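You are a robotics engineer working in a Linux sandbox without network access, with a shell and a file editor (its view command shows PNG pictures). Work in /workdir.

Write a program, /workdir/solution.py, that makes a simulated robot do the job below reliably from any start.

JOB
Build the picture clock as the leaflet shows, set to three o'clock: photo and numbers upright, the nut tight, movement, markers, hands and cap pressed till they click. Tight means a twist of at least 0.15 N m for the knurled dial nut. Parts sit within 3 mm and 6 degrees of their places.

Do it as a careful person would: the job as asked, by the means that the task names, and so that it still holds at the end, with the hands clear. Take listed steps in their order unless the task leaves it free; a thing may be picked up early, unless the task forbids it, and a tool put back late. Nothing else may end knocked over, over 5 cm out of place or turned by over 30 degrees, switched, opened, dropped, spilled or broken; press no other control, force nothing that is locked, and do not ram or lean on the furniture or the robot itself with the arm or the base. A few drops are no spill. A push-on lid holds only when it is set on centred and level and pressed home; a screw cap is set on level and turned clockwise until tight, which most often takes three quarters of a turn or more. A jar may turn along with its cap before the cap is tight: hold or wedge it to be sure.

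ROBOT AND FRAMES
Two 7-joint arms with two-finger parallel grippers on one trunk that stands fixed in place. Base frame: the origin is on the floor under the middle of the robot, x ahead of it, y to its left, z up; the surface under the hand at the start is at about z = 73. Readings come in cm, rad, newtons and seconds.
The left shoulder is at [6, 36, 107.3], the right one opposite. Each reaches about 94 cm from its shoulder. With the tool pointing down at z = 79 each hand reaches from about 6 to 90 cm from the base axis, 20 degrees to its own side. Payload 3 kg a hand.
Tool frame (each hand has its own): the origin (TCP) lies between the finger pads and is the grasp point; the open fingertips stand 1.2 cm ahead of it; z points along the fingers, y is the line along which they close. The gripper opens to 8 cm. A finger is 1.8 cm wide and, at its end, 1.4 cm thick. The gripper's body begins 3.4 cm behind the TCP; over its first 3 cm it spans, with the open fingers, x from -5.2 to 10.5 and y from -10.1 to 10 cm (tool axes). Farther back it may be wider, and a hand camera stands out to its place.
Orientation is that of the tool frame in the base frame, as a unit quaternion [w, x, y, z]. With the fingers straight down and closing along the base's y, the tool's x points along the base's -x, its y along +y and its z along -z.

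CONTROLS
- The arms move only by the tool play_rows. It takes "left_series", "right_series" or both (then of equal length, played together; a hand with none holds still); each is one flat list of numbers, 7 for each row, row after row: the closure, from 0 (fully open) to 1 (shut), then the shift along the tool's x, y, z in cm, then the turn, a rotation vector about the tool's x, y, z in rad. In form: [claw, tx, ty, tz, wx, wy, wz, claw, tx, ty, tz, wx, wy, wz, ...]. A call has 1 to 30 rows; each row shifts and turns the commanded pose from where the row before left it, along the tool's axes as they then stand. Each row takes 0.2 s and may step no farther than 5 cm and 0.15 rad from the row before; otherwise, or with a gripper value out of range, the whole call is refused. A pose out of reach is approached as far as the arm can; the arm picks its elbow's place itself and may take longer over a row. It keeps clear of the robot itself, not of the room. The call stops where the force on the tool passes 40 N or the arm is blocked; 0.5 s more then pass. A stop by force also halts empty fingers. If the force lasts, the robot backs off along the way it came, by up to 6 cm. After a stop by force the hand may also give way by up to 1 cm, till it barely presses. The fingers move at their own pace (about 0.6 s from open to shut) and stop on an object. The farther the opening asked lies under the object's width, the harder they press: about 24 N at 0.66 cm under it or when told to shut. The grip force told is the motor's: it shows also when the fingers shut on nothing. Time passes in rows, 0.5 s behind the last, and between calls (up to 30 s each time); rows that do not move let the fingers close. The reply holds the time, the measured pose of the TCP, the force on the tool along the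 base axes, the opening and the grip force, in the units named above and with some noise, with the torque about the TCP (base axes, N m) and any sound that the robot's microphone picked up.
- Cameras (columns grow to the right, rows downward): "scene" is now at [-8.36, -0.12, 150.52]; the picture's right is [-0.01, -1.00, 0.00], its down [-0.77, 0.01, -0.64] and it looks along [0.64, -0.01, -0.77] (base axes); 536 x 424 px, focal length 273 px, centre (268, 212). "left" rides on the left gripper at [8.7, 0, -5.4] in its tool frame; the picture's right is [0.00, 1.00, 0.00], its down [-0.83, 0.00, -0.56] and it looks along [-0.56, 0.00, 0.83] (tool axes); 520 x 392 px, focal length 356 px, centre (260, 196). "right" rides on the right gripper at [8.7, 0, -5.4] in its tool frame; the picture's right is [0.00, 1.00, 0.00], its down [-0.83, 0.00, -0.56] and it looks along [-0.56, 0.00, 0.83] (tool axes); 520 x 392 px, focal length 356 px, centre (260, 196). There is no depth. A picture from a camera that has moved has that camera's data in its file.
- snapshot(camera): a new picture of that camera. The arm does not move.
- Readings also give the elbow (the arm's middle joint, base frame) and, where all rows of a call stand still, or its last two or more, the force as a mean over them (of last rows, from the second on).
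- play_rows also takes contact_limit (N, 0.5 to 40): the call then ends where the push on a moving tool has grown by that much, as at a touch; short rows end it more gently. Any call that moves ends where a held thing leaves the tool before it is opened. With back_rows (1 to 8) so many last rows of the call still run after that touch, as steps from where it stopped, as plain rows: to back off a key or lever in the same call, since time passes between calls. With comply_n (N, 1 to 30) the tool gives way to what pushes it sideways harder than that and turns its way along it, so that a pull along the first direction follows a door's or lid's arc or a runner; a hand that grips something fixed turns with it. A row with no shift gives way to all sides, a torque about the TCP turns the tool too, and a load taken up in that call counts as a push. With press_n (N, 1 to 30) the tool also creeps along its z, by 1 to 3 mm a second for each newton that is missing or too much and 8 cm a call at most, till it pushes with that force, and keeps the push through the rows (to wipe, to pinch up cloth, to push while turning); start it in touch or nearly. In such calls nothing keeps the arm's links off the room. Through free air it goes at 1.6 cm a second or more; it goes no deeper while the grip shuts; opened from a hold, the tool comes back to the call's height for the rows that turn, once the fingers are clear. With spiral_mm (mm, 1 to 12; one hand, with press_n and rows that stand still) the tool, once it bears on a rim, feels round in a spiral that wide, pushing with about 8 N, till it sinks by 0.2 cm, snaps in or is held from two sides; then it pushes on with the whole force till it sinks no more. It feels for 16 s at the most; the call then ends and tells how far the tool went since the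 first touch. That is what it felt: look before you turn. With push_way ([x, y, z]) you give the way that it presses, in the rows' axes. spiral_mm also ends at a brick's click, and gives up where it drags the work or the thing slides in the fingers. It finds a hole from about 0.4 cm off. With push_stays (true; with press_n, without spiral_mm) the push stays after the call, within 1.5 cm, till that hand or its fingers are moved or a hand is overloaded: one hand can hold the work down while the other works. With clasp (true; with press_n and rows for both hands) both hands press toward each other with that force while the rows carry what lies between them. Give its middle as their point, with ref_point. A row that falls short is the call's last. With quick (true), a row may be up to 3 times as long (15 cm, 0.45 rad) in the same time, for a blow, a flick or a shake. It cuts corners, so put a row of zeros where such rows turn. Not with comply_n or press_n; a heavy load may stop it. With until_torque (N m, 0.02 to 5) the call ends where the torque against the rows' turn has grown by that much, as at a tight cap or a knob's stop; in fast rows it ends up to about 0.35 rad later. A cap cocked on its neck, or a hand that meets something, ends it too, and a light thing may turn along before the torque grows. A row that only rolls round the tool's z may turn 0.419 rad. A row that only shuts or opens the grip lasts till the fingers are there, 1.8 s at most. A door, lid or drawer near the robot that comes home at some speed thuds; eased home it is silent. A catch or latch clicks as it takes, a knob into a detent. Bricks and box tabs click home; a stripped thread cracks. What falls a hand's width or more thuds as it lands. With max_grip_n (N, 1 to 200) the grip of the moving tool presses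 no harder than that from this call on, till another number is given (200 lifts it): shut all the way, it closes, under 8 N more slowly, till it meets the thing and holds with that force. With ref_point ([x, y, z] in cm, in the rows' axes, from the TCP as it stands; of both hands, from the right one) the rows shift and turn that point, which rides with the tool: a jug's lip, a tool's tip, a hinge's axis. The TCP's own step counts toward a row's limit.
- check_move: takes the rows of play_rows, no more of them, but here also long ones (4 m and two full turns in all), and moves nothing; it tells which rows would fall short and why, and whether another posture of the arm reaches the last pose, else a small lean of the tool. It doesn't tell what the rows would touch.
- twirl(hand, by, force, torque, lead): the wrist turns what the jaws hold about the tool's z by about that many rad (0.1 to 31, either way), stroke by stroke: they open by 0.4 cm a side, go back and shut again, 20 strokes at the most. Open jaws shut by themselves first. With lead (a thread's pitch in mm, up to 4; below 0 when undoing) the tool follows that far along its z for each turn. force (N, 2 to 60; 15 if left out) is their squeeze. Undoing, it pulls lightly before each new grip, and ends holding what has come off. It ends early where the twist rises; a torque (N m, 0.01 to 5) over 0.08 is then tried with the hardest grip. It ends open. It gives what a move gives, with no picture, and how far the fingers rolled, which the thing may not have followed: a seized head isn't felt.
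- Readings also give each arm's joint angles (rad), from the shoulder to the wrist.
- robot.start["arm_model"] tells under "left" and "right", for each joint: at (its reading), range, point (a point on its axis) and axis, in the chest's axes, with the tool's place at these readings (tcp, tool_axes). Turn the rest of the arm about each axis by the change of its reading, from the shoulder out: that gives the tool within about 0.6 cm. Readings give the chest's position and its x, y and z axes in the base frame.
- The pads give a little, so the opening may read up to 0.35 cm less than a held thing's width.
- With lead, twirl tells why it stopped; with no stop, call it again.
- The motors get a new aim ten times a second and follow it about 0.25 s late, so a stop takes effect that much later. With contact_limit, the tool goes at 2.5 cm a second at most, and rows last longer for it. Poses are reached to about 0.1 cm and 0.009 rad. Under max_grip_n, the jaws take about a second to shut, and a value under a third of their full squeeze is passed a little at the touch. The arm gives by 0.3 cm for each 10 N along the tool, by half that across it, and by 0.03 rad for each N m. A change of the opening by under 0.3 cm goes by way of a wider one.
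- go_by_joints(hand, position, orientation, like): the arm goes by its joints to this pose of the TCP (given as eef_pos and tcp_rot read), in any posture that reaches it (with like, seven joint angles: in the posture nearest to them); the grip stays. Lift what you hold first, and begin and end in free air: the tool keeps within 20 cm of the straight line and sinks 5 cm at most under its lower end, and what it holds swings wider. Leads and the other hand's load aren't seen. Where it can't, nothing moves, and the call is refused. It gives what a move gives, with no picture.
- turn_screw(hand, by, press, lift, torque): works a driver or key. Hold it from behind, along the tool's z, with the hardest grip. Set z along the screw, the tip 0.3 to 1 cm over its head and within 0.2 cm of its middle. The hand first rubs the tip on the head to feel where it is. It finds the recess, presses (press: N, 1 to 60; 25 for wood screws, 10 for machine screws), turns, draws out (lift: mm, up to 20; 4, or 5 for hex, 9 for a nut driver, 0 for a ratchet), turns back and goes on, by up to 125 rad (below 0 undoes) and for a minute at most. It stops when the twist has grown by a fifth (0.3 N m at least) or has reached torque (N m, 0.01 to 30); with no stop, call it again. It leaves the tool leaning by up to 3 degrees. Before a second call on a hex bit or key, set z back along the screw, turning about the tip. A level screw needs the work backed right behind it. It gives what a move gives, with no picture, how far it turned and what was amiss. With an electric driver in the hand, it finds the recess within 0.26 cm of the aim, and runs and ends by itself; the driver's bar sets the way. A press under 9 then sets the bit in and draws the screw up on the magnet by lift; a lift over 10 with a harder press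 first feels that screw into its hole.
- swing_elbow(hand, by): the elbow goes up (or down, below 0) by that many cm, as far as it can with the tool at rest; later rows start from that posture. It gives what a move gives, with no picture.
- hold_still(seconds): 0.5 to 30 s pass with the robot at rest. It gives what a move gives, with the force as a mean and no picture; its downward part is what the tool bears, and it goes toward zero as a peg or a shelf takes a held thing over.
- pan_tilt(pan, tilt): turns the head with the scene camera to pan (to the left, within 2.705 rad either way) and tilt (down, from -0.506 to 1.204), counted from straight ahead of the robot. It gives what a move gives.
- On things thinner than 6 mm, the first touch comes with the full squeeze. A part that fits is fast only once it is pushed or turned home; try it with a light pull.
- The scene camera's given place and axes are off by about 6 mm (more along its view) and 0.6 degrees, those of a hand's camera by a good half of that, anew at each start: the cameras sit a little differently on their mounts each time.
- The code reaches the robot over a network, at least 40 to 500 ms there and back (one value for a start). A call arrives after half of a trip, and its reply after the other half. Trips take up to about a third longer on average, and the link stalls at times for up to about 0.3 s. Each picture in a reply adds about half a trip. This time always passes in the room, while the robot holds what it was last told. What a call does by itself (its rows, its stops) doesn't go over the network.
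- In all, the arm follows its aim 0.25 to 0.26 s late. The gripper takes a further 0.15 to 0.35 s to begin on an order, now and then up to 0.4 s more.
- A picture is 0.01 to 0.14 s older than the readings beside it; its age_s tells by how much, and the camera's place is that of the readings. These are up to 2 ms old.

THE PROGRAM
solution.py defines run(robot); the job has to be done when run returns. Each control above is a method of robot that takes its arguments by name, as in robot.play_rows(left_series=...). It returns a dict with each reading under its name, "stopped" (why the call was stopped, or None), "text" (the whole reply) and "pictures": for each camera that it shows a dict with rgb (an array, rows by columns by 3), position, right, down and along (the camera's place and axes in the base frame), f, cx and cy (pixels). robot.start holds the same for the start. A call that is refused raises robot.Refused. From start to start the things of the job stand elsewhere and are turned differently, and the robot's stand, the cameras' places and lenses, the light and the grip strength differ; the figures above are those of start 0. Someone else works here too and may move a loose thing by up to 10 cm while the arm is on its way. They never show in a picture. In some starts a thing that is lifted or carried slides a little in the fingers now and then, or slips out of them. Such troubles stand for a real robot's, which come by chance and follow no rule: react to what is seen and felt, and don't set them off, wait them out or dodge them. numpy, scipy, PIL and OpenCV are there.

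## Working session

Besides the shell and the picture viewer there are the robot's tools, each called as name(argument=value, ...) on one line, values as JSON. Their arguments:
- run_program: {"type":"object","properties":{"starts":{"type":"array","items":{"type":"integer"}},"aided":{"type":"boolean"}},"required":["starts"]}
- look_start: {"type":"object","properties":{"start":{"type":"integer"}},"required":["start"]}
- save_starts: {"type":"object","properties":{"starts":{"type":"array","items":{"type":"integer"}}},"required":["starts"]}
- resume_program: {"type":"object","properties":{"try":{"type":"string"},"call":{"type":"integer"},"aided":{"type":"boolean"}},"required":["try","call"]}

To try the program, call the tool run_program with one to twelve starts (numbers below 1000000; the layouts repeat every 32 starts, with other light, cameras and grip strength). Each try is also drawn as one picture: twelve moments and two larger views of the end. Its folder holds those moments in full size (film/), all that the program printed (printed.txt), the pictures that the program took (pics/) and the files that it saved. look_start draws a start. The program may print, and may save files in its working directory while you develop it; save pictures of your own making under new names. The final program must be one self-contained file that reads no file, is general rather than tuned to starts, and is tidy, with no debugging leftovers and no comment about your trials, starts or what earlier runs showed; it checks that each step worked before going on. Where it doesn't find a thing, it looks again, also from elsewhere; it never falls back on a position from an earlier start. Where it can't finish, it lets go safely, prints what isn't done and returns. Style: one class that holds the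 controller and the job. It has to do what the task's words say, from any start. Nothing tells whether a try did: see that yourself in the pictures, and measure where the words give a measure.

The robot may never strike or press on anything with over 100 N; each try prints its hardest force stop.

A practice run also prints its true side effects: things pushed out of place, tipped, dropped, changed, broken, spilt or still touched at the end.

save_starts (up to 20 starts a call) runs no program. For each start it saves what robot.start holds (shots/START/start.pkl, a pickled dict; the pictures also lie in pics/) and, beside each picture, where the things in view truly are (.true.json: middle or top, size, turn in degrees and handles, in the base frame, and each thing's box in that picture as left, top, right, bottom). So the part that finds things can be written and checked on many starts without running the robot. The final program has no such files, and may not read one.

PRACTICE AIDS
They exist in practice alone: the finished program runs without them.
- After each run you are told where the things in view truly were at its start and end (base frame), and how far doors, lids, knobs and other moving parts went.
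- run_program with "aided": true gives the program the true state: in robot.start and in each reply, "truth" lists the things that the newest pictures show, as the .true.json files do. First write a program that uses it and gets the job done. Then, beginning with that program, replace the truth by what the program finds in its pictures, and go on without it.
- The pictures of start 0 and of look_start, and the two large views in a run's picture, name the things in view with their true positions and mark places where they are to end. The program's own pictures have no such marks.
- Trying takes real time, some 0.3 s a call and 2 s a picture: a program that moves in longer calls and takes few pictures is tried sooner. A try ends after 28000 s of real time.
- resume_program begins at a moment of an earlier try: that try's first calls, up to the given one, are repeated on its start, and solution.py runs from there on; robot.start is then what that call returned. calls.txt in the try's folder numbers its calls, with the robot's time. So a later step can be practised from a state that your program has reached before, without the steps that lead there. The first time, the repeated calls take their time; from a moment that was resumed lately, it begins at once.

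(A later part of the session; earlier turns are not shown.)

run_program(starts=[310,311,312,313,314,315,316,317,318,319,320], aided=false)

```text
start 310: the program ran to its end; ended at 1516 s after 774 calls; force stops 0; side effects: none; picture: runs/042_start310/film.png
truly, at the start (base frame, cm): square clock case middle [63.9, -3.4, 74.8], turned -87.0 degrees; lake photo dial middle [60.6, -26.5, 73.7], turned -81.0 degrees; clock movement middle [73.5, -24.0, 76.1], turned 120.0 degrees; number twelve tile middle [71.3, 10.9, 73.8], turned -65.0 degrees; number three tile middle [48.4, 10.7, 73.9], turned 160.0 degrees; number six tile middle [75.4, 38.5, 73.8], turned 107.0 degrees; number nine tile middle [71.5, 25.2, 73.8], turned 121.0 degrees; round hour stud middle [57.6, 29.8, 74.7], turned 149.0 degrees; round hour stud middle [70.0, 13.4, 73.8], turned 31.0 degrees; round hour stud middle [73.7, 20.7, 73.8], turned -81.0 degrees; short hour hand middle [93.1, -33.3, 73.4], turned -130.0 degrees; long minute hand middle [65.6, -41.9, 73.4], turned 38.0 degrees; short candle middle [61.0, 39.5, 77.4], turned -90.0 degrees; marker rack middle [58.0, 21.7, 73.8], turned -87.0 degrees; short candle middle [70.0, 39.5, 77.4], turned -90.0 degrees; candle cup middle [52.0, 39.5, 74.7], turned -90.0 degrees
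truly, at the end (base frame, cm): square clock case middle [63.6, -3.7, 74.8], turned -87.0 degrees; lake photo dial middle [62.3, -3.7, 76.0], turned -87.0 degrees; knurled dial nut middle [62.3, -3.7, 77.1], turned 136.0 degrees; number twelve tile middle [70.1, -3.3, 76.7], turned -87.0 degrees; number three tile middle [62.7, -11.5, 76.7], turned -87.0 degrees; number six tile middle [54.5, -4.1, 76.7], turned -87.0 degrees; number nine tile middle [61.9, 4.1, 76.7], turned -87.0 degrees; round hour stud middle [70.3, -7.8, 76.7], turned 166.0 degrees; round hour stud middle [66.4, 4.3, 76.7], turned -69.0 degrees; round hour stud middle [54.3, 0.4, 76.7], turned -37.0 degrees; round hour stud middle [58.2, -11.7, 76.7], turned -99.0 degrees; round hour stud middle [54.7, -8.6, 76.7], turned -169.0 degrees; round hour stud middle [67.2, -11.3, 76.7], turned -141.0 degrees; short hour hand middle [62.4, -5.4, 78.0], turned -87.0 degrees; long minute hand middle [65.0, -3.6, 78.9], turned -87.0 degrees; domed center cap middle [62.3, -3.7, 79.9], turned 91.0 degrees
The clock is built and set to three o'clock.

start 311: the program ran to its end; ended at 1144 s after 698 calls; force stops 0; side effects: none; picture: runs/042_start311/film.png
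truly, at the start (base frame, cm): square clock case middle [64.3, -13.0, 74.8], turned -90.0 degrees; lake photo dial middle [47.6, -38.7, 73.7], turned -146.0 degrees; clock movement middle [72.8, -49.6, 76.1], turned -166.0 degrees; knurled dial nut middle [63.6, -40.2, 73.4], turned 139.0 degrees; number twelve tile middle [61.7, 0.3, 73.8], turned -98.0 degrees; number three tile middle [74.4, 19.3, 73.8], turned 129.0 degrees; number six tile middle [47.4, 18.6, 73.8], turned 40.0 degrees; number nine tile middle [82.0, 12.1, 73.8], turned -2.0 degrees; round hour stud middle [68.0, -28.6, 73.8], turned -164.0 degrees; round hour stud middle [74.3, 2.3, 73.8], turned 6.0 degrees; round hour stud middle [76.0, 23.9, 73.8], turned -3.0 degrees; round hour stud middle [61.0, 15.2, 74.7], turned 118.0 degrees; short hour hand middle [64.8, -52.5, 73.4], turned -59.0 degrees; long minute hand middle [47.4, -22.4, 73.4], turned -91.0 degrees; domed center cap middle [74.7, -41.8, 73.6], turned -136.0 degrees; marker rack middle [61.0, 12.5, 73.8], turned -90.0 degrees
truly, at the end (base frame, cm): square clock case middle [63.6, -13.2, 74.8], turned -90.0 degrees; lake photo dial middle [62.4, -13.1, 76.0], turned -90.0 degrees; clock movement middle [61.6, -13.2, 76.7], turned -90.0 degrees; knurled dial nut middle [62.3, -13.2, 77.1], turned 160.0 degrees; number twelve tile middle [70.1, -13.2, 76.7], turned -90.0 degrees; number three tile middle [62.3, -21.0, 76.7], turned -91.0 degrees; number six tile middle [54.5, -13.1, 76.7], turned -91.0 degrees; number nine tile middle [62.4, -5.4, 76.7], turned -90.0 degrees; round hour stud middle [70.1, -17.7, 76.7], turned -155.0 degrees; round hour stud middle [57.9, -5.3, 76.7], turned -131.0 degrees; round hour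 stud middle [54.5, -17.6, 76.7], turned -88.0 degrees; round hour stud middle [57.8, -20.9, 76.7], turned -156.0 degrees; round hour stud middle [70.2, -8.7, 76.7], turned 52.0 degrees; round hour stud middle [66.8, -21.0, 76.7], turned 47.0 degrees; round hour stud middle [66.9, -5.4, 76.7], turned -50.0 degrees; round hour stud middle [54.6, -8.6, 76.7], turned 180.0 degrees
The clock is built and set to three o'clock.

start 312: the program ran to its end; ended at 1340 s after 758 calls; force stops 1, the hardest at 40 N; side effects: none; picture: runs/042_start312/film.png
truly, at the start (base frame, cm): square clock case middle [66.7, -5.0, 74.8], turned -92.0 degrees; lake photo dial middle [40.1, -2.4, 73.7], turned -174.0 degrees; clock movement middle [55.2, -27.1, 76.1], turned 148.0 degrees; knurled dial nut middle [69.0, -30.8, 73.4], turned 135.0 degrees; number twelve tile middle [76.8, 14.8, 73.8], turned 144.0 degrees; number three tile middle [66.6, 30.6, 74.7], turned -90.0 degrees; number six tile middle [77.5, 27.7, 73.8], turned -146.0 degrees; number nine tile middle [82.7, 34.3, 73.8], turned -55.0 degrees; round hour stud middle [55.4, 14.4, 74.7], turned -90.0 degrees; round hour stud middle [50.5, 7.6, 73.8], turned -174.0 degrees; round hour stud middle [56.2, 38.4, 73.8], turned 38.0 degrees; round hour stud middle [61.1, 35.9, 73.8], turned -3.0 degrees; round hour stud middle [78.0, 8.6, 73.8], turned -47.0 degrees; short hour hand middle [75.7, -37.4, 73.4], turned 158.0 degrees; long minute hand middle [76.6, -23.8, 73.4], turned -171.0 degrees; domed center cap middle [66.1, -20.8, 73.6], turned 12.0 degrees
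truly, at the end (base frame, cm): square clock case middle [66.7, -5.2, 74.8], turned -92.0 degrees; lake photo dial middle [65.4, -5.2, 76.0], turned -92.0 degrees; knurled dial nut middle [65.4, -5.2, 77.1], turned -147.0 degrees; number twelve tile middle [73.2, -5.4, 76.7], turned -93.0 degrees; number three tile middle [65.2, -13.0, 76.7], turned -93.0 degrees; number six tile middle [57.6, -4.9, 76.7], turned -92.0 degrees; round hour stud middle [73.1, -9.9, 76.7], turned 176.0 degrees; round hour stud middle [61.2, 2.8, 76.7], turned 2.0 degrees; round hour stud middle [73.4, -0.9, 76.7], turned 33.0 degrees; round hour stud middle [57.5, -9.4, 76.7], turned 50.0 degrees; round hour stud middle [69.7, -13.1, 76.7], turned -67.0 degrees; round hour stud middle [60.7, -12.8, 76.7], turned 158.0 degrees; short hour hand middle [65.4, -6.8, 78.0], turned -92.0 degrees; long minute hand middle [68.1, -5.3, 78.9], turned -92.0 degrees; domed center cap middle [65.4, -5.2, 79.9], turned -36.0 degrees; candle cup middle [52.0, 39.5, 74.7], turned -90.0 degrees
The clock is built and set to three o'clock.

start 313: the program ran to its end; ended at 1218 s after 683 calls; force stops 0; side effects: none; picture: runs/042_start313/film.png
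truly, at the start (base frame, cm): square clock case middle [70.1, -17.3, 74.8], turned -90.0 degrees; lake photo dial middle [50.9, -29.3, 73.7], turned -87.0 degrees; clock movement middle [49.8, -49.6, 76.1], turned -120.0 degrees; knurled dial nut middle [59.3, -40.5, 73.4], turned -130.0 degrees; number twelve tile middle [50.0, -9.5, 73.8], turned -87.0 degrees; number three tile middle [43.7, -6.4, 73.8], turned 143.0 degrees; number six tile middle [86.7, 15.0, 73.8], turned -122.0 degrees; short hour hand middle [77.2, -46.4, 73.4], turned -24.0 degrees; long minute hand middle [72.1, -59.6, 73.4], turned -112.0 degrees; domed center cap middle [63.1, -46.7, 73.6], turned 120.0 degrees; drip pan middle [57.0, 49.5, 73.5], turned -90.0 degrees; finial foot middle [57.0, 40.5, 73.9], turned -90.0 degrees; three-rod base middle [70.0, 61.5, 82.0], turned -90.0 degrees; ball bead middle [66.0, 40.5, 74.4], turned -90.0 degrees; round foot middle [57.0, 32.5, 73.9], turned -90.0 degrees
truly, at the end (base frame, cm): square clock case middle [69.8, -17.5, 74.8], turned -91.0 degrees; lake photo dial middle [68.5, -17.5, 76.0], turned -91.0 degrees; clock movement middle [67.8, -17.5, 76.7], turned -91.0 degrees; knurled dial nut middle [68.5, -17.5, 77.1], turned -114.0 degrees; number twelve tile middle [76.3, -17.6, 76.7], turned -90.0 degrees; number three tile middle [68.4, -25.3, 76.7], turned -90.0 degrees; number six tile middle [60.7, -17.4, 76.7], turned -90.0 degrees; number nine tile middle [68.6, -9.7, 76.7], turned -92.0 degrees; round hour stud middle [64.1, -9.7, 76.7], turned 66.0 degrees; round hour stud middle [60.6, -21.9, 76.7], turned 52.0 degrees; round hour stud middle [72.9, -25.4, 76.7], turned -61.0 degrees; round hour stud middle [73.1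, -9.8, 76.7], turned 7.0 degrees; round hour stud middle [63.9, -25.3, 76.7], turned -81.0 degrees; round hour stud middle [76.3, -13.1, 76.7], turned -82.0 degrees; round hour stud middle [60.7, -12.9, 76.7], turned -12.0 degrees; round hour stud middle [76.2, -22.1, 76.7], turned 34.0 degrees
Not seen in its seat at the end: hour hand.

start 314: the program ran to its end; ended at 1170 s after 739 calls; force stops 0; side effects: none; picture: runs/042_start314/film.png
truly, at the start (base frame, cm): square clock case middle [70.0, -19.1, 74.8], turned -87.0 degrees; lake photo dial middle [68.7, -40.3, 73.7], turned -66.0 degrees; clock movement middle [82.4, -49.5, 76.1], turned 158.0 degrees; knurled dial nut middle [66.1, -61.0, 73.4], turned 135.0 degrees; number twelve tile middle [47.6, 1.8, 73.8], turned -85.0 degrees; number three tile middle [80.8, 22.2, 73.8], turned 72.0 degrees; number six tile middle [79.7, 9.9, 73.8], turned -167.0 degrees; number nine tile middle [50.9, 13.4, 73.8], turned 116.0 degrees; round hour stud middle [54.0, -6.1, 73.8], turned 124.0 degrees; round hour stud middle [55.0, -30.5, 73.8], turned -36.0 degrees; round hour stud middle [43.6, 6.4, 73.8], turned -96.0 degrees; round hour stud middle [48.1, -13.9, 73.8], turned -92.0 degrees; round hour stud middle [54.5, -26.4, 73.8], turned 54.0 degrees; round hour stud middle [53.0, -12.7, 73.8], turned 68.0 degrees; round hour stud middle [77.9, 4.9, 73.8], turned -12.0 degrees; round hour stud middle [78.7, 2.7, 73.8], turned 8.0 degrees
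truly, at the end (base frame, cm): square clock case middle [69.7, -19.4, 74.8], turned -88.0 degrees; lake photo dial middle [68.5, -19.5, 76.0], turned -88.0 degrees; knurled dial nut middle [68.4, -19.5, 77.1], turned 156.0 degrees; number twelve tile middle [76.2, -19.1, 76.7], turned -88.0 degrees; number three tile middle [68.8, -27.3, 76.7], turned -88.0 degrees; number six tile middle [60.7, -19.8, 76.7], turned -88.0 degrees; number nine tile middle [68.1, -11.7, 76.7], turned -88.0 degrees; round hour stud middle [64.3, -27.4, 76.7], turned 64.0 degrees; round hour stud middle [73.3, -27.1, 76.7], turned -122.0 degrees; round hour stud middle [60.8, -24.3, 76.7], turned 2.0 degrees; round hour stud middle [60.5, -15.3, 76.7], turned 164.0 degrees; round hour stud middle [76.4, -23.6, 76.7], turned 101.0 degrees; round hour stud middle [72.6, -11.5, 76.7], turned 13.0 degrees; round hour stud middle [63.6, -11.9, 76.7], turned -110.0 degrees; short hour hand middle [68.5, -21.1, 78.0], turned -88.0 degrees; long minute hand middle [71.1, -19.3, 78.9], turned -87.0 degrees
The clock is built and set to three o'clock.

start 315: the program ran to its end; ended at 1366 s after 771 calls; force stops 0; side effects: none; picture: runs/042_start315/film.png
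truly, at the start (base frame, cm): square clock case middle [64.3, -3.0, 74.8], turned -90.0 degrees; lake photo dial middle [60.2, -22.4, 73.7], turned 111.0 degrees; clock movement middle [67.6, -35.5, 76.1], turned -7.0 degrees; number twelve tile middle [76.8, 24.3, 73.8], turned -6.0 degrees; number three tile middle [66.6, 30.6, 74.7], turned -90.0 degrees; number six tile middle [45.4, -0.7, 73.8], turned -4.0 degrees; number nine tile middle [72.9, 16.9, 73.8], turned 7.0 degrees; round hour stud middle [82.5, 25.3, 73.8], turned 165.0 degrees; round hour stud middle [74.7, 34.9, 73.8], turned -96.0 degrees; round hour stud middle [64.4, 9.6, 73.8], turned 127.0 degrees; short hour hand middle [70.6, -22.9, 73.4], turned 82.0 degrees; long minute hand middle [38.4, -33.2, 73.4], turned 16.0 degrees; domed center cap middle [70.7, -41.5, 73.6], turned 67.0 degrees; marker rack middle [61.0, 22.5, 73.8], turned -90.0 degrees; short candle middle [61.0, 39.5, 77.4], turned -90.0 degrees; short candle middle [70.0, 39.5, 77.4], turned -90.0 degrees
truly, at the end (base frame, cm): square clock case middle [63.7, -2.9, 74.8], turned -90.0 degrees; lake photo dial middle [62.4, -2.9, 76.0], turned -90.0 degrees; knurled dial nut middle [62.4, -2.9, 77.1], turned -41.0 degrees; number twelve tile middle [70.2, -3.0, 76.7], turned -91.0 degrees; number three tile middle [62.4, -10.7, 76.7], turned -90.0 degrees; number six tile middle [54.6, -2.9, 76.7], turned -91.0 degrees; number nine tile middle [62.4, 4.9, 76.7], turned -91.0 degrees; round hour stud middle [70.2, -7.5, 76.7], turned 164.0 degrees; round hour stud middle [66.9, -10.8, 76.7], turned -82.0 degrees; round hour stud middle [70.2, 1.5, 76.7], turned -158.0 degrees; round hour stud middle [54.6, -7.4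, 76.7], turned 15.0 degrees; round hour stud middle [57.9, -10.7, 76.7], turned -99.0 degrees; short hour hand middle [62.4, -4.6, 78.0], turned -90.0 degrees; long minute hand middle [65.1, -3.0, 78.9], turned -91.0 degrees; candle cup middle [52.0, 39.5, 74.7], turned -90.0 degrees; short candle middle [61.0, 39.5, 77.4], turned -90.0 degrees
The clock is built and set to three o'clock.

start 316: the program ran to its end; ended at 1072 s after 675 calls; force stops 0; side effects: none; picture: runs/042_start316/film.png
truly, at the start (base frame, cm): square clock case middle [68.5, -22.4, 74.8], turned -90.0 degrees; lake photo dial middle [61.8, -40.8, 73.7], turned 175.0 degrees; clock movement middle [51.5, -60.0, 76.1], turned 138.0 degrees; knurled dial nut middle [45.8, -48.8, 73.4], turned 162.0 degrees; number twelve tile middle [54.3, -3.7, 73.8], turned 4.0 degrees; number three tile middle [84.3, 13.4, 73.8], turned 13.0 degrees; number six tile middle [79.6, -0.6, 73.8], turned 117.0 degrees; number nine tile middle [82.9, -8.5, 73.8], turned 168.0 degrees; round hour stud middle [69.3, -9.9, 73.8], turned 86.0 degrees; round hour stud middle [54.4, -16.0, 73.8], turned 125.0 degrees; round hour stud middle [79.4, 14.3, 73.8], turned 62.0 degrees; round hour stud middle [61.9, 18.7, 73.8], turned 126.0 degrees; round hour stud middle [77.8, 4.5, 73.8], turned 115.0 degrees; short hour hand middle [71.4, -67.0, 73.4], turned 79.0 degrees; long minute hand middle [74.6, -44.0, 73.4], turned -53.0 degrees; domed center cap middle [75.3, -58.3, 73.6], turned 46.0 degrees
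truly, at the end (base frame, cm): square clock case middle [68.0, -22.5, 74.8], turned -91.0 degrees; lake photo dial middle [66.8, -22.5, 76.0], turned -91.0 degrees; knurled dial nut middle [66.7, -22.5, 77.1], turned -179.0 degrees; number twelve tile middle [74.5, -22.6, 76.7], turned -91.0 degrees; number three tile middle [66.6, -30.3, 76.7], turned -90.0 degrees; number six tile middle [58.9, -22.4, 76.7], turned -91.0 degrees; number nine tile middle [66.8, -14.7, 76.7], turned -90.0 degrees; round hour stud middle [74.6, -18.1, 76.7], turned 100.0 degrees; round hour stud middle [59.0, -17.9, 76.7], turned 168.0 degrees; round hour stud middle [74.5, -27.1, 76.7], turned 158.0 degrees; round hour stud middle [71.1, -30.3, 76.7], turned -68.0 degrees; round hour stud middle [71.3, -14.7, 76.7], turned -75.0 degrees; round hour stud middle [62.1, -30.2, 76.7], turned 81.0 degrees; round hour stud middle [58.9, -26.9, 76.7], turned 135.0 degrees; round hour stud middle [62.3, -14.6, 76.7], turned 114.0 degrees; short hour hand middle [66.7, -24.1, 78.0], turned -91.0 degrees
The clock is built and set to three o'clock.

start 317: the program ran to its end; ended at 1504 s after 902 calls; force stops 0; side effects: none; picture: runs/042_start317/film.png
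truly, at the start (base frame, cm): square clock case middle [65.7, -8.5, 74.8], turned -89.0 degrees; lake photo dial middle [43.5, -12.2, 73.7], turned -20.0 degrees; clock movement middle [57.1, -48.3, 76.1], turned 137.0 degrees; knurled dial nut middle [53.1, -28.8, 73.4], turned 57.0 degrees; number twelve tile middle [73.5, 18.1, 73.8], turned -106.0 degrees; number three tile middle [57.3, 7.6, 73.8], turned 88.0 degrees; number six tile middle [37.5, 11.0, 73.8], turned -51.0 degrees; number nine tile middle [60.9, 5.7, 73.8], turned 165.0 degrees; round hour stud middle [74.6, 25.2, 73.8], turned 165.0 degrees; round hour stud middle [74.1, 8.2, 73.8], turned -19.0 degrees; round hour stud middle [69.4, 7.0, 73.8], turned 58.0 degrees; short hour hand middle [82.6, -35.7, 73.4], turned 133.0 degrees; long minute hand middle [71.7, -29.5, 73.4], turned -119.0 degrees; domed center cap middle [76.9, -37.8, 73.6], turned 154.0 degrees; short candle middle [61.0, 39.5, 77.4], turned -90.0 degrees; short candle middle [70.0, 39.5, 77.4], turned -90.0 degrees
truly, at the end (base frame, cm): square clock case middle [65.1, -8.9, 74.8], turned -91.0 degrees; lake photo dial middle [63.8, -8.8, 76.0], turned -91.0 degrees; clock movement middle [63.1, -8.9, 76.7], turned -91.0 degrees; knurled dial nut middle [63.8, -8.9, 77.1], turned 11.0 degrees; number twelve tile middle [71.6, -9.0, 76.7], turned -91.0 degrees; number three tile middle [63.7, -16.7, 76.7], turned -91.0 degrees; number six tile middle [56.0, -8.8, 76.7], turned -92.0 degrees; number nine tile middle [63.9, -1.1, 76.7], turned -90.0 degrees; round hour stud middle [59.4, -1.0, 76.7], turned 54.0 degrees; round hour stud middle [71.7, -4.5, 76.7], turned 134.0 degrees; round hour stud middle [59.2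, -16.6, 76.7], turned 166.0 degrees; round hour stud middle [68.4, -1.1, 76.7], turned 144.0 degrees; round hour stud middle [56.0, -13.3, 76.7], turned 88.0 degrees; round hour stud middle [71.6, -13.5, 76.7], turned 45.0 degrees; round hour stud middle [68.2, -16.7, 76.7], turned -152.0 degrees; short hour hand middle [63.8, -10.5, 78.0], turned -91.0 degrees
The clock is built and set to three o'clock.

start 318: the program ran to its end; ended at 1330 s after 812 calls; force stops 0; side effects: none; picture: runs/042_start318/film.png
truly, at the start (base frame, cm): square clock case middle [69.3, -8.0, 74.8], turned -90.0 degrees; lake photo dial middle [68.1, -27.7, 73.7], turned -10.0 degrees; clock movement middle [59.9, -43.9, 76.1], turned 39.0 degrees; knurled dial nut middle [51.2, -9.6, 73.4], turned 7.0 degrees; number twelve tile middle [70.4, 35.3, 73.8], turned -88.0 degrees; number three tile middle [44.5, 19.8, 73.8], turned -175.0 degrees; number six tile middle [48.4, 4.4, 73.8], turned 103.0 degrees; number nine tile middle [79.6, 17.0, 73.8], turned -163.0 degrees; round hour stud middle [83.1, 12.3, 73.8], turned 99.0 degrees; round hour stud middle [61.6, 30.9, 73.8], turned 39.0 degrees; round hour stud middle [48.7, -5.0, 73.8], turned -18.0 degrees; round hour stud middle [49.7, -0.5, 73.8], turned 6.0 degrees; round hour stud middle [78.7, 5.0, 73.8], turned -121.0 degrees; round hour stud middle [83.4, 8.1, 73.8], turned -148.0 degrees; round hour stud middle [79.6, -25.9, 73.8], turned -81.0 degrees; short hour hand middle [84.8, -50.2, 73.4], turned -68.0 degrees
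truly, at the end (base frame, cm): square clock case middle [68.8, -8.2, 74.8], turned -90.0 degrees; lake photo dial middle [67.5, -8.2, 76.0], turned -90.0 degrees; knurled dial nut middle [67.5, -8.2, 77.1], turned -3.0 degrees; number twelve tile middle [75.3, -8.2, 76.7], turned -89.0 degrees; number three tile middle [67.5, -16.0, 76.7], turned -91.0 degrees; number six tile middle [59.7, -8.1, 76.7], turned -90.0 degrees; number nine tile middle [67.5, -0.4, 76.7], turned -90.0 degrees; round hour stud middle [75.3, -3.7, 76.7], turned 65.0 degrees; round hour stud middle [72.0, -0.4, 76.7], turned 97.0 degrees; round hour stud middle [59.7, -3.6, 76.7], turned 152.0 degrees; round hour stud middle [72.0, -16.0, 76.7], turned -46.0 degrees; round hour stud middle [59.7, -12.6, 76.7], turned 35.0 degrees; round hour stud middle [75.3, -12.7, 76.7], turned -76.0 degrees; round hour stud middle [63.0, -0.4, 76.7], turned -176.0 degrees; round hour stud middle [63.0, -15.9, 76.7], turned -81.0 degrees; short hour hand middle [67.5, -9.8, 78.0], turned -90.0 degrees
The clock is built and set to three o'clock.

start 319: the program ran to its end; ended at 1220 s after 754 calls; force stops 0; side effects: none; picture: runs/042_start319/film.png
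truly, at the start (base frame, cm): square clock case middle [64.3, -3.0, 74.8], turned -90.0 degrees; lake photo dial middle [39.8, -11.7, 73.7], turned 148.0 degrees; clock movement middle [74.1, -24.8, 76.1], turned 8.0 degrees; knurled dial nut middle [65.5, -44.9, 73.4], turned -57.0 degrees; number twelve tile middle [76.8, 28.2, 73.8], turned 159.0 degrees; number three tile middle [85.0, 21.7, 73.8], turned 144.0 degrees; number six tile middle [40.4, 10.8, 73.8], turned 124.0 degrees; number nine tile middle [47.5, 13.4, 73.8], turned 96.0 degrees; round hour stud middle [76.7, 32.9, 73.8], turned -55.0 degrees; round hour stud middle [72.6, 14.0, 73.8], turned 150.0 degrees; round hour stud middle [71.9, 24.1, 73.8], turned 23.0 degrees; round hour stud middle [62.6, 9.3, 73.8], turned -157.0 degrees; round hour stud middle [46.6, 31.8, 73.8], turned 33.0 degrees; round hour stud middle [78.1, 14.3, 73.8], turned -11.0 degrees; short hour hand middle [56.7, -41.8, 73.4], turned -87.0 degrees; long minute hand middle [61.6, -29.0, 73.4], turned 126.0 degrees
truly, at the end (base frame, cm): square clock case middle [63.8, -3.2, 74.8], turned -90.0 degrees; lake photo dial middle [62.5, -3.2, 76.0], turned -90.0 degrees; knurled dial nut middle [62.5, -3.2, 77.1], turned -36.0 degrees; number twelve tile middle [70.3, -3.1, 76.7], turned -89.0 degrees; number three tile middle [62.5, -11.0, 76.7], turned -90.0 degrees; number six tile middle [54.7, -3.2, 76.7], turned -86.0 degrees; number nine tile middle [62.5, 4.6, 76.7], turned -94.0 degrees; round hour stud middle [70.3, 1.4, 76.7], turned -26.0 degrees; round hour stud middle [70.3, -7.6, 76.7], turned 170.0 degrees; round hour stud middle [54.7, -7.7, 76.7], turned -75.0 degrees; round hour stud middle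 [67.0, -10.9, 76.7], turned -10.0 degrees; round hour stud middle [58.0, -11.0, 76.7], turned -102.0 degrees; short hour hand middle [62.5, -4.8, 78.0], turned -89.0 degrees; long minute hand middle [65.1, -3.1, 78.9], turned -90.0 degrees; candle cup middle [52.0, 39.5, 74.7], turned -90.0 degrees; short candle middle [61.0, 39.5, 77.4], turned -90.0 degrees
The clock is built and set to three o'clock.

start 320: the program ran to its end; ended at 1064 s after 675 calls; force stops 0; side effects: none; picture: runs/042_start320/film.png
truly, at the start (base frame, cm): square clock case middle [65.3, -3.7, 74.8], turned 97.0 degrees; lake photo dial middle [79.2, -43.1, 73.7], turned 27.0 degrees; clock movement middle [73.4, -24.0, 76.1], turned 45.0 degrees; knurled dial nut middle [52.1, -32.9, 73.4], turned 45.0 degrees; number twelve tile middle [76.4, 20.7, 73.8], turned 66.0 degrees; number three tile middle [47.8, 17.7, 73.8], turned 157.0 degrees; number six tile middle [49.8, 8.1, 73.8], turned -4.0 degrees; number nine tile middle [71.4, 23.8, 73.8], turned -58.0 degrees; round hour stud middle [75.3, 11.2, 73.8], turned -85.0 degrees; round hour stud middle [80.1, 33.6, 73.8], turned -132.0 degrees; round hour stud middle [82.3, 23.0, 73.8], turned -112.0 degrees; round hour stud middle [71.6, 10.5, 73.8], turned 77.0 degrees; short hour hand middle [63.6, -27.4, 73.4], turned -112.0 degrees; long minute hand middle [40.6, -29.5, 73.4], turned 135.0 degrees; domed center cap middle [58.4, -35.9, 73.6], turned 178.0 degrees; short candle middle [61.0, 39.5, 77.4], turned -90.0 degrees
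truly, at the end (base frame, cm): square clock case middle [65.0, -3.5, 74.8], turned 98.0 degrees; lake photo dial middle [66.3, -3.4, 76.0], turned 98.0 degrees; knurled dial nut middle [66.3, -3.4, 77.1], turned 117.0 degrees; number twelve tile middle [58.6, -4.4, 76.7], turned 97.0 degrees; number three tile middle [65.3, 4.4, 76.7], turned 96.0 degrees; number six tile middle [74.0, -2.3, 76.7], turned 97.0 degrees; number nine tile middle [67.4, -11.1, 76.7], turned 97.0 degrees; round hour stud middle [62.9, -11.7, 76.7], turned -176.0 degrees; round hour stud middle [74.6, -6.8, 76.7], turned -123.0 degrees; round hour stud middle [58.0, 0.0, 76.7], turned 100.0 degrees; round hour stud middle [71.8, -10.5, 76.7], turned -8.0 degrees; round hour stud middle [60.8, 3.7, 76.7], turned -15.0 degrees; round hour stud middle [59.2, -8.9, 76.7], turned 128.0 degrees; short hour hand middle [66.1, -1.7, 78.0], turned 97.0 degrees; long minute hand middle [63.7, -3.7, 78.9], turned 97.0 degrees; domed center cap middle [66.3, -3.4, 79.9], turned 110.0 degrees
The clock is built and set to three o'clock.
```

```bash
cd /workdir; cat mk.sh; grep "Setback\|SURVEY\|END\|Gave\|ROOM\|DRAG\|ROUGH\|40 N" runs/042*/log.txt | cut -c1-260; grep -n verify runs/042_start313/log.txt | cut -c1-250
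```

```text
#!/bin/bash
# mk.sh [dev [run call] | final]
cd /workdir
if [ "$1" = final ]; then cat dev/[a-e]_*.py | grep -v '#DBG' > solution.py
else cat dev/[a-e]_*.py dev/z_debug.py > solution.py
 [ -n "$2" ] && sed -i "s/^RESUME = None/RESUME = ('$2', $3)/" solution.py
fi
python -c "import ast;ast.parse(open('/workdir/solution.py').read())"; wc -l solution.py
runs/042_start310/log.txt:   0      0 SURVEY
runs/042_start310/log.txt: 139    244 !! Setback: the fingers did not get the part
runs/042_start310/log.txt: 652   1274   choose hour[94.12 -32.04 73.00 h-130.4 l0.0] m0.70 right   OFF ROUGH cost 10.3 open 6.0 [93.68 -33.94 74.63 y-175 p46] -> [37.86 -2.82 74.63 y155 p46]
runs/042_start310/log.txt: 774   1516 END 265 MB real 1740 cpu 75
runs/042_start311/log.txt:   0      0 SURVEY
runs/042_start311/log.txt: 106    161 !! Setback: the part is not where it was
runs/042_start311/log.txt: 698   1144 END 265 MB real 1376 cpu 66
runs/042_start312/log.txt:   0      0 SURVEY
runs/042_start312/log.txt:  76    120 !! Setback: the part is not where it was
runs/042_start312/log.txt: 386    748 !! Setback: the part is not where it was
runs/042_start312/log.txt: 544    998 !! Setback: the part is not where it was
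runs/042_start312/log.txt: 644   1166     play_rows {} pos [42.88, -0.03, 75.29] F [0.1, 0.4, 2.0] w 1.43 stopped in row 1 (right hand): the force on the tool passed its limit at 40 N (the readings are from after the
runs/042_start312/log.txt: 758   1340 END 264 MB real 1582 cpu 72
runs/042_start313/log.txt:   0      0 SURVEY
runs/042_start313/log.txt: 296    614 !! Setback: the part is not where it was
runs/042_start313/log.txt: 683   1218 END 264 MB real 1466 cpu 74
runs/042_start314/log.txt:   0      0 SURVEY
runs/042_start314/log.txt: 303    576 !! Setback: the part is not where it was
runs/042_start314/log.txt: 739   1170 END 264 MB real 1425 cpu 77
runs/042_start315/log.txt:   0      0 SURVEY
runs/042_start315/log.txt: 382    736 !! Setback: the part is not where it was
runs/042_start315/log.txt: 771   1366 END 265 MB real 1607 cpu 81
runs/042_start316/log.txt:   0      0 SURVEY
runs/042_start316/log.txt: 675   1072 END 264 MB real 1315 cpu 66
runs/042_start317/log.txt:   0      0 SURVEY
runs/042_start317/log.txt: 620   1062 !! Setback: the part is not where it was
runs/042_start317/log.txt: 902   1504 END 264 MB real 1753 cpu 84
runs/042_start318/log.txt:   0      0 SURVEY
runs/042_start318/log.txt: 204    429 !! Setback: the part is not where it was
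runs/042_start318/log.txt: 300    590   choose candle[65.98 34.48 73.00 h0.0 l0.0] m0.78 left ROOM   aside cost 7.6 open 3.4 [65.98 34.48 80.00 y-0 p-0] -> [65.05 31.01 80.00 y-0 p-0]
runs/042_start318/log.txt: 321    618 SURVEY
runs/042_start318/log.txt: 616   1039   choose candle[64.93 30.92 73.00 h0.0 l0.0] m0.81 left ROOM   aside cost -1.1 open 3.4 [64.93 30.92 80.00 y-0 p-0] -> [66.91 37.96 80.00 y-0 p-0]
runs/042_start318/log.txt: 636   1082 SURVEY
runs/042_start318/log.txt: 812   1330 END 265 MB real 1672 cpu 172
runs/042_start319/log.txt:   0      0 SURVEY
runs/042_start319/log.txt: 218    448 !! Setback: the part slipped out of the fingers
runs/042_start319/log.txt: 754   1220 END 264 MB real 1517 cpu 66
runs/042_start320/log.txt:   0      0 SURVEY
runs/042_start320/log.txt: 675   1064 END 264 MB real 1339 cpu 60
42: 101    174   verify movement d[-0.   -0.    0.05] r[-0.16 -0.1  -0.29] 0.65 
59: 129    219   verify photo d[-0.    0.   -0.12] r[ 1.65 -0.88 -1.53] 0.57 
90: 203    461   verify nut d[ 0.   -0.   -0.01] r[-0.05  0.1   0.  ] 0.65 
117: 258    548   verify tile 9 d[-0.02 -0.01 -0.  ] r[ 0.12 -0.72 -1.23] 0.77 
134: 288    598   verify tile 6 d[-0.01 -0.    0.07] r[0.06 0.2  0.33] 0.77 
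159: 331    673   verify tile 3 d[-0.01  0.02  0.02] r[-0.57 -0.09  0.41] 0.81 
176: 357    712   verify tile 12 d[-0.    0.   -0.05] r[ 0.   -0.21  0.  ] 0.77 
192: 384    750   verify stud 1 d[0.01 0.   0.07] r[-0.    0.02 -0.  ] 0.71 
209: 411    789   verify stud 2 d[0.   0.01 0.02] r[-0.07  0.07  0.  ] 0.6 
226: 438    833   verify stud 3 d[-0.    0.01  0.03] r[-0.14 -0.03  0.  ] 0.76 
242: 465    873   verify stud 4 d[-0.01  0.    0.  ] r[-0.02 -0.05  0.  ] 0.73 
259: 493    913   verify stud 5 d[0.   0.01 0.05] r[-0.17  0.07  0.  ] 0.72 
276: 523    959   verify stud 6 d[0.01 0.   0.02] r[-0.03 -0.01 -0.  ] 0.74 
293: 549   1002   verify stud 7 d[ 0.    0.02 -0.1 ] r[-0.12  0.03  0.  ] 0.48 
312: 592   1069   verify stud 8 d[-0.   -0.   -0.19] r[ 0.01 -0.02 -0.  ] 0.47 
329: 620   1114   verify hour hand d[ 0.    0.01 -0.1 ] r[0.   0.03 1.32] 0.62 
346: 647   1156   verify minute hand d[-0.  -0.  -0.1] r[ 0.19  0.04 -0.8 ] 0.73 
363: 669   1193   verify cap d[ 0.    0.   -0.05] r[-0.06  0.04  0.  ] 0.68 
364: 678   1205   verify tile 9 d[0.   0.02 0.05] r[-0.75  0.   -1.05] 0.57 
365: 678   1205   verify tile 6 d[ 0.    0.01 -0.1 ] r[-0.12  0.07 -0.23] 0.67 
366: 678   1205   verify tile 3 d[-0.  0. -0.] r[-0.12 -0.08 -1.11] 0.6 
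367: 678   1205   verify tile 12 d[-0.    0.   -0.05] r[0.33 0.08 0.2 ] 0.65 
368: 678   1205   verify stud 1 d[0.   0.01 0.  ] r[-0.07  0.12 -0.  ] 0.49 
369: 678   1205   verify stud 2 d[ 0.02 -0.    0.1 ] r[0.07 0.13 0.  ] 0.63 
370: 678   1205   verify stud 3 d[-0.01  0.   -0.11] r[-0.01 -0.02 -0.  ] 0.49 
371: 678   1205   verify stud 4 d[ 0.02 -0.01  0.13] r[ 0.11  0.1  -0.  ] 0.64 
372: 678   1205   verify stud 5 d[ 0.01  0.   -0.01] r[-0.04  0.13  0.  ] 0.7 
373: 678   1205   verify stud 6 d[0.02 0.   0.1 ] r[ 0.    0.13 -0.  ] 0.61 
374: 678   1205   verify stud 7 d[ 0.01  0.   -0.01] r[-0.04  0.11 -0.  ] 0.66 
375: 678   1205   verify stud 8 d[0.01 0.   0.07] r[-0.03  0.13  0.  ] 0.7 
376: 678   1205   verify hour hand d[ 0.01 -0.   -0.01] r[0.02 0.03 1.49] 0.49 
377: 678   1205   verify minute hand d[0.03 0.01 0.03] r[-0.11  0.57 -1.13] 0.55 
378: 678   1205   verify cap d[0.01 0.01 0.02] r[ 0.   -0.02 -0.  ] 0.56 
```

```bash
cd /workdir; ls runs/042_start313; cat runs/042_start313/printed.txt | tail -20; tail -40 runs/042_start313/log.txt | cut -c1-230; wc -l dev/[a-e]_*.py
```

```text
calls.txt
ctx.pkl
film
film.png
log.txt
maps71.pkl
pics
printed.txt
solution.py
st
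truth.pkl
Not seen in its seat at the end: hour hand.
 640   1145   case [68.48 -17.46 73.00 h-90.6 l0.0] d[-0.02  0.03  0.  ] r agr 0.85
 643   1150     play_rows {'contact_limit': 3} pos [68.3, -17.39, 81.03] F [-1.1, 0.2, -0.1] w 1.68 stopped in row 6 (right hand): the force on the tool changed by as much as was asked; the commanded pose now l
 644   1153     play_rows {'spiral_mm': 2.5, 'press_n': 12} pos [68.17, -17.36, 79.71] F [1.2, -0.4, 0.2] w 1.69 stopped in row 3 (right hand): it sank and bears again, or is held from two sides; the commanded pose is now t heard:
 644   1153   home True [-0.04 -0.15 5.33 h0.0 l0.4] seat [0.00 0.00 5.50 h0.0 l0.0]
 647   1156   case [68.48 -17.45 73.00 h-90.6 l0.0] d[0.   0.01 0.  ] r[0. agr 0.81
 647   1156   verify minute hand d[-0.  -0.  -0.1] r[ 0.19  0.04 -0.8 ] 0.73 
 647   1156 STEP cap real 1394 cpu 67
 648   1156   choose cap[63.12 -46.67 73.00 h0.7 l0.0] m0.53 right    final cost 0.0 open 2.8 [63.12 -46.67 74.38 y61 p-0] -> [68.48 -17.45 80.68 y59 p-0]
 651   1166     play_rows {'contact_limit': 5} pos [63.38, -46.47, 76.97] F [0.4, 0.2, 0.9] w 2.78 
 652   1166   inspect True cap[63.09 -46.67 73.00 h0.7 l0.0] m0.75 d[-0.03 -0.    0.  ] r[0. 0. 0.] 
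 654   1170     play_rows {'contact_limit': 4} pos [63.04, -46.78, 74.46] F [-0.6, 0.4, 0.3] w 2.78 
 657   1174   picked w True 1.51 bend [0.46] [-0.234, 0.614, 0.042, 2.072, -0.056, 0.457, -1.21]
 659   1178   fits 0.79 d[-0.08  0.01  0.03] r[-0.    0.   -0.12] 0.72 d[-0.11  0.02  0.05] r[-0.22 -0.11 -0.21] 0.65
 659   1178   hold d[-0.08  0.01  0.03] r[-0.    0.   -0.12] agr 0.67->0.79 mid [ 68.45 -17.1   84.28] [68.45 -17.10 83.73 h-0.4 l0.0] 
 659   1178   case [68.50 -17.45 73.00 h-90.5 l0.0] d[ 0.02 -0.01  0.  ] r agr 0.73
 663   1182   fits 0.72 d[0.02 0.04 0.01] r[0.01 0.05 0.08] 0.66 d[-0.04  0.06  0.05] r[ 0.09 -0.05 -0.05] 0.47
 663   1182   hold d[0.02 0.04 0.01] r[0.01 0.05 0.08] agr 0.54->0.72 mid [ 68.52 -17.5   81.14] [68.52 -17.50 80.59 h-1.0 l0.1] 
 663   1182   case [68.51 -17.36 73.00 h-90.7 l0.0] d[0.  0.1 0. ] r[ 0.   agr 0.73
 665   1186     play_rows {'contact_limit': 3} pos [68.58, -17.42, 81.13] F [0.1, 0.0, 0.3] w 1.51 stopped in row 6 (right hand): the force on the tool changed by as much as was asked; the commanded pose now l
 666   1190     play_rows {'spiral_mm': 2.5, 'press_n': 12} pos [68.53, -17.41, 80.54] F [0.4, 0.4, -0.7] w 1.51 stopped in row 3 (right hand): it sank and bears again, or is held from two sides; the commanded pose is now t heard:
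 666   1190   home True [-0.05 0.04 6.16 h90.3 l0.2] seat [0.00 0.00 6.30 h0.0 l0.0]
 669   1193   case [68.52 -17.43 73.00 h-90.5 l0.0] d[ 0.01 -0.08  0.  ] r agr 0.69
 669   1193   verify cap d[ 0.    0.   -0.05] r[-0.06  0.04  0.  ] 0.68 
 678   1205   verify tile 9 d[0.   0.02 0.05] r[-0.75  0.   -1.05] 0.57 
 678   1205   verify tile 6 d[ 0.    0.01 -0.1 ] r[-0.12  0.07 -0.23] 0.67 
 678   1205   verify tile 3 d[-0.  0. -0.] r[-0.12 -0.08 -1.11] 0.6 
 678   1205   verify tile 12 d[-0.    0.   -0.05] r[0.33 0.08 0.2 ] 0.65 
 678   1205   verify stud 1 d[0.   0.01 0.  ] r[-0.07  0.12 -0.  ] 0.49 
 678   1205   verify stud 2 d[ 0.02 -0.    0.1 ] r[0.07 0.13 0.  ] 0.63 
 678   1205   verify stud 3 d[-0.01  0.   -0.11] r[-0.01 -0.02 -0.  ] 0.49 
 678   1205   verify stud 4 d[ 0.02 -0.01  0.13] r[ 0.11  0.1  -0.  ] 0.64 
 678   1205   verify stud 5 d[ 0.01  0.   -0.01] r[-0.04  0.13  0.  ] 0.7 
 678   1205   verify stud 6 d[0.02 0.   0.1 ] r[ 0.    0.13 -0.  ] 0.61 
 678   1205   verify stud 7 d[ 0.01  0.   -0.01] r[-0.04  0.11 -0.  ] 0.66 
 678   1205   verify stud 8 d[0.01 0.   0.07] r[-0.03  0.13  0.  ] 0.7 
 678   1205   verify hour hand d[ 0.01 -0.   -0.01] r[0.02 0.03 1.49] 0.49 
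 678   1205   verify minute hand d[0.03 0.01 0.03] r[-0.11  0.57 -1.13] 0.55 
 678   1205   verify cap d[0.01 0.01 0.02] r[ 0.   -0.02 -0.  ] 0.56 
 678   1205 !! Not seen in its seat at the end: hour hand.
 683   1218 END 264 MB real 1466 cpu 74
   254 dev/a_geometry.py
   229 dev/b_vision.py
   447 dev/c_scene.py
   340 dev/d_reach.py
   820 dev/e_job.py
  2090 total
```

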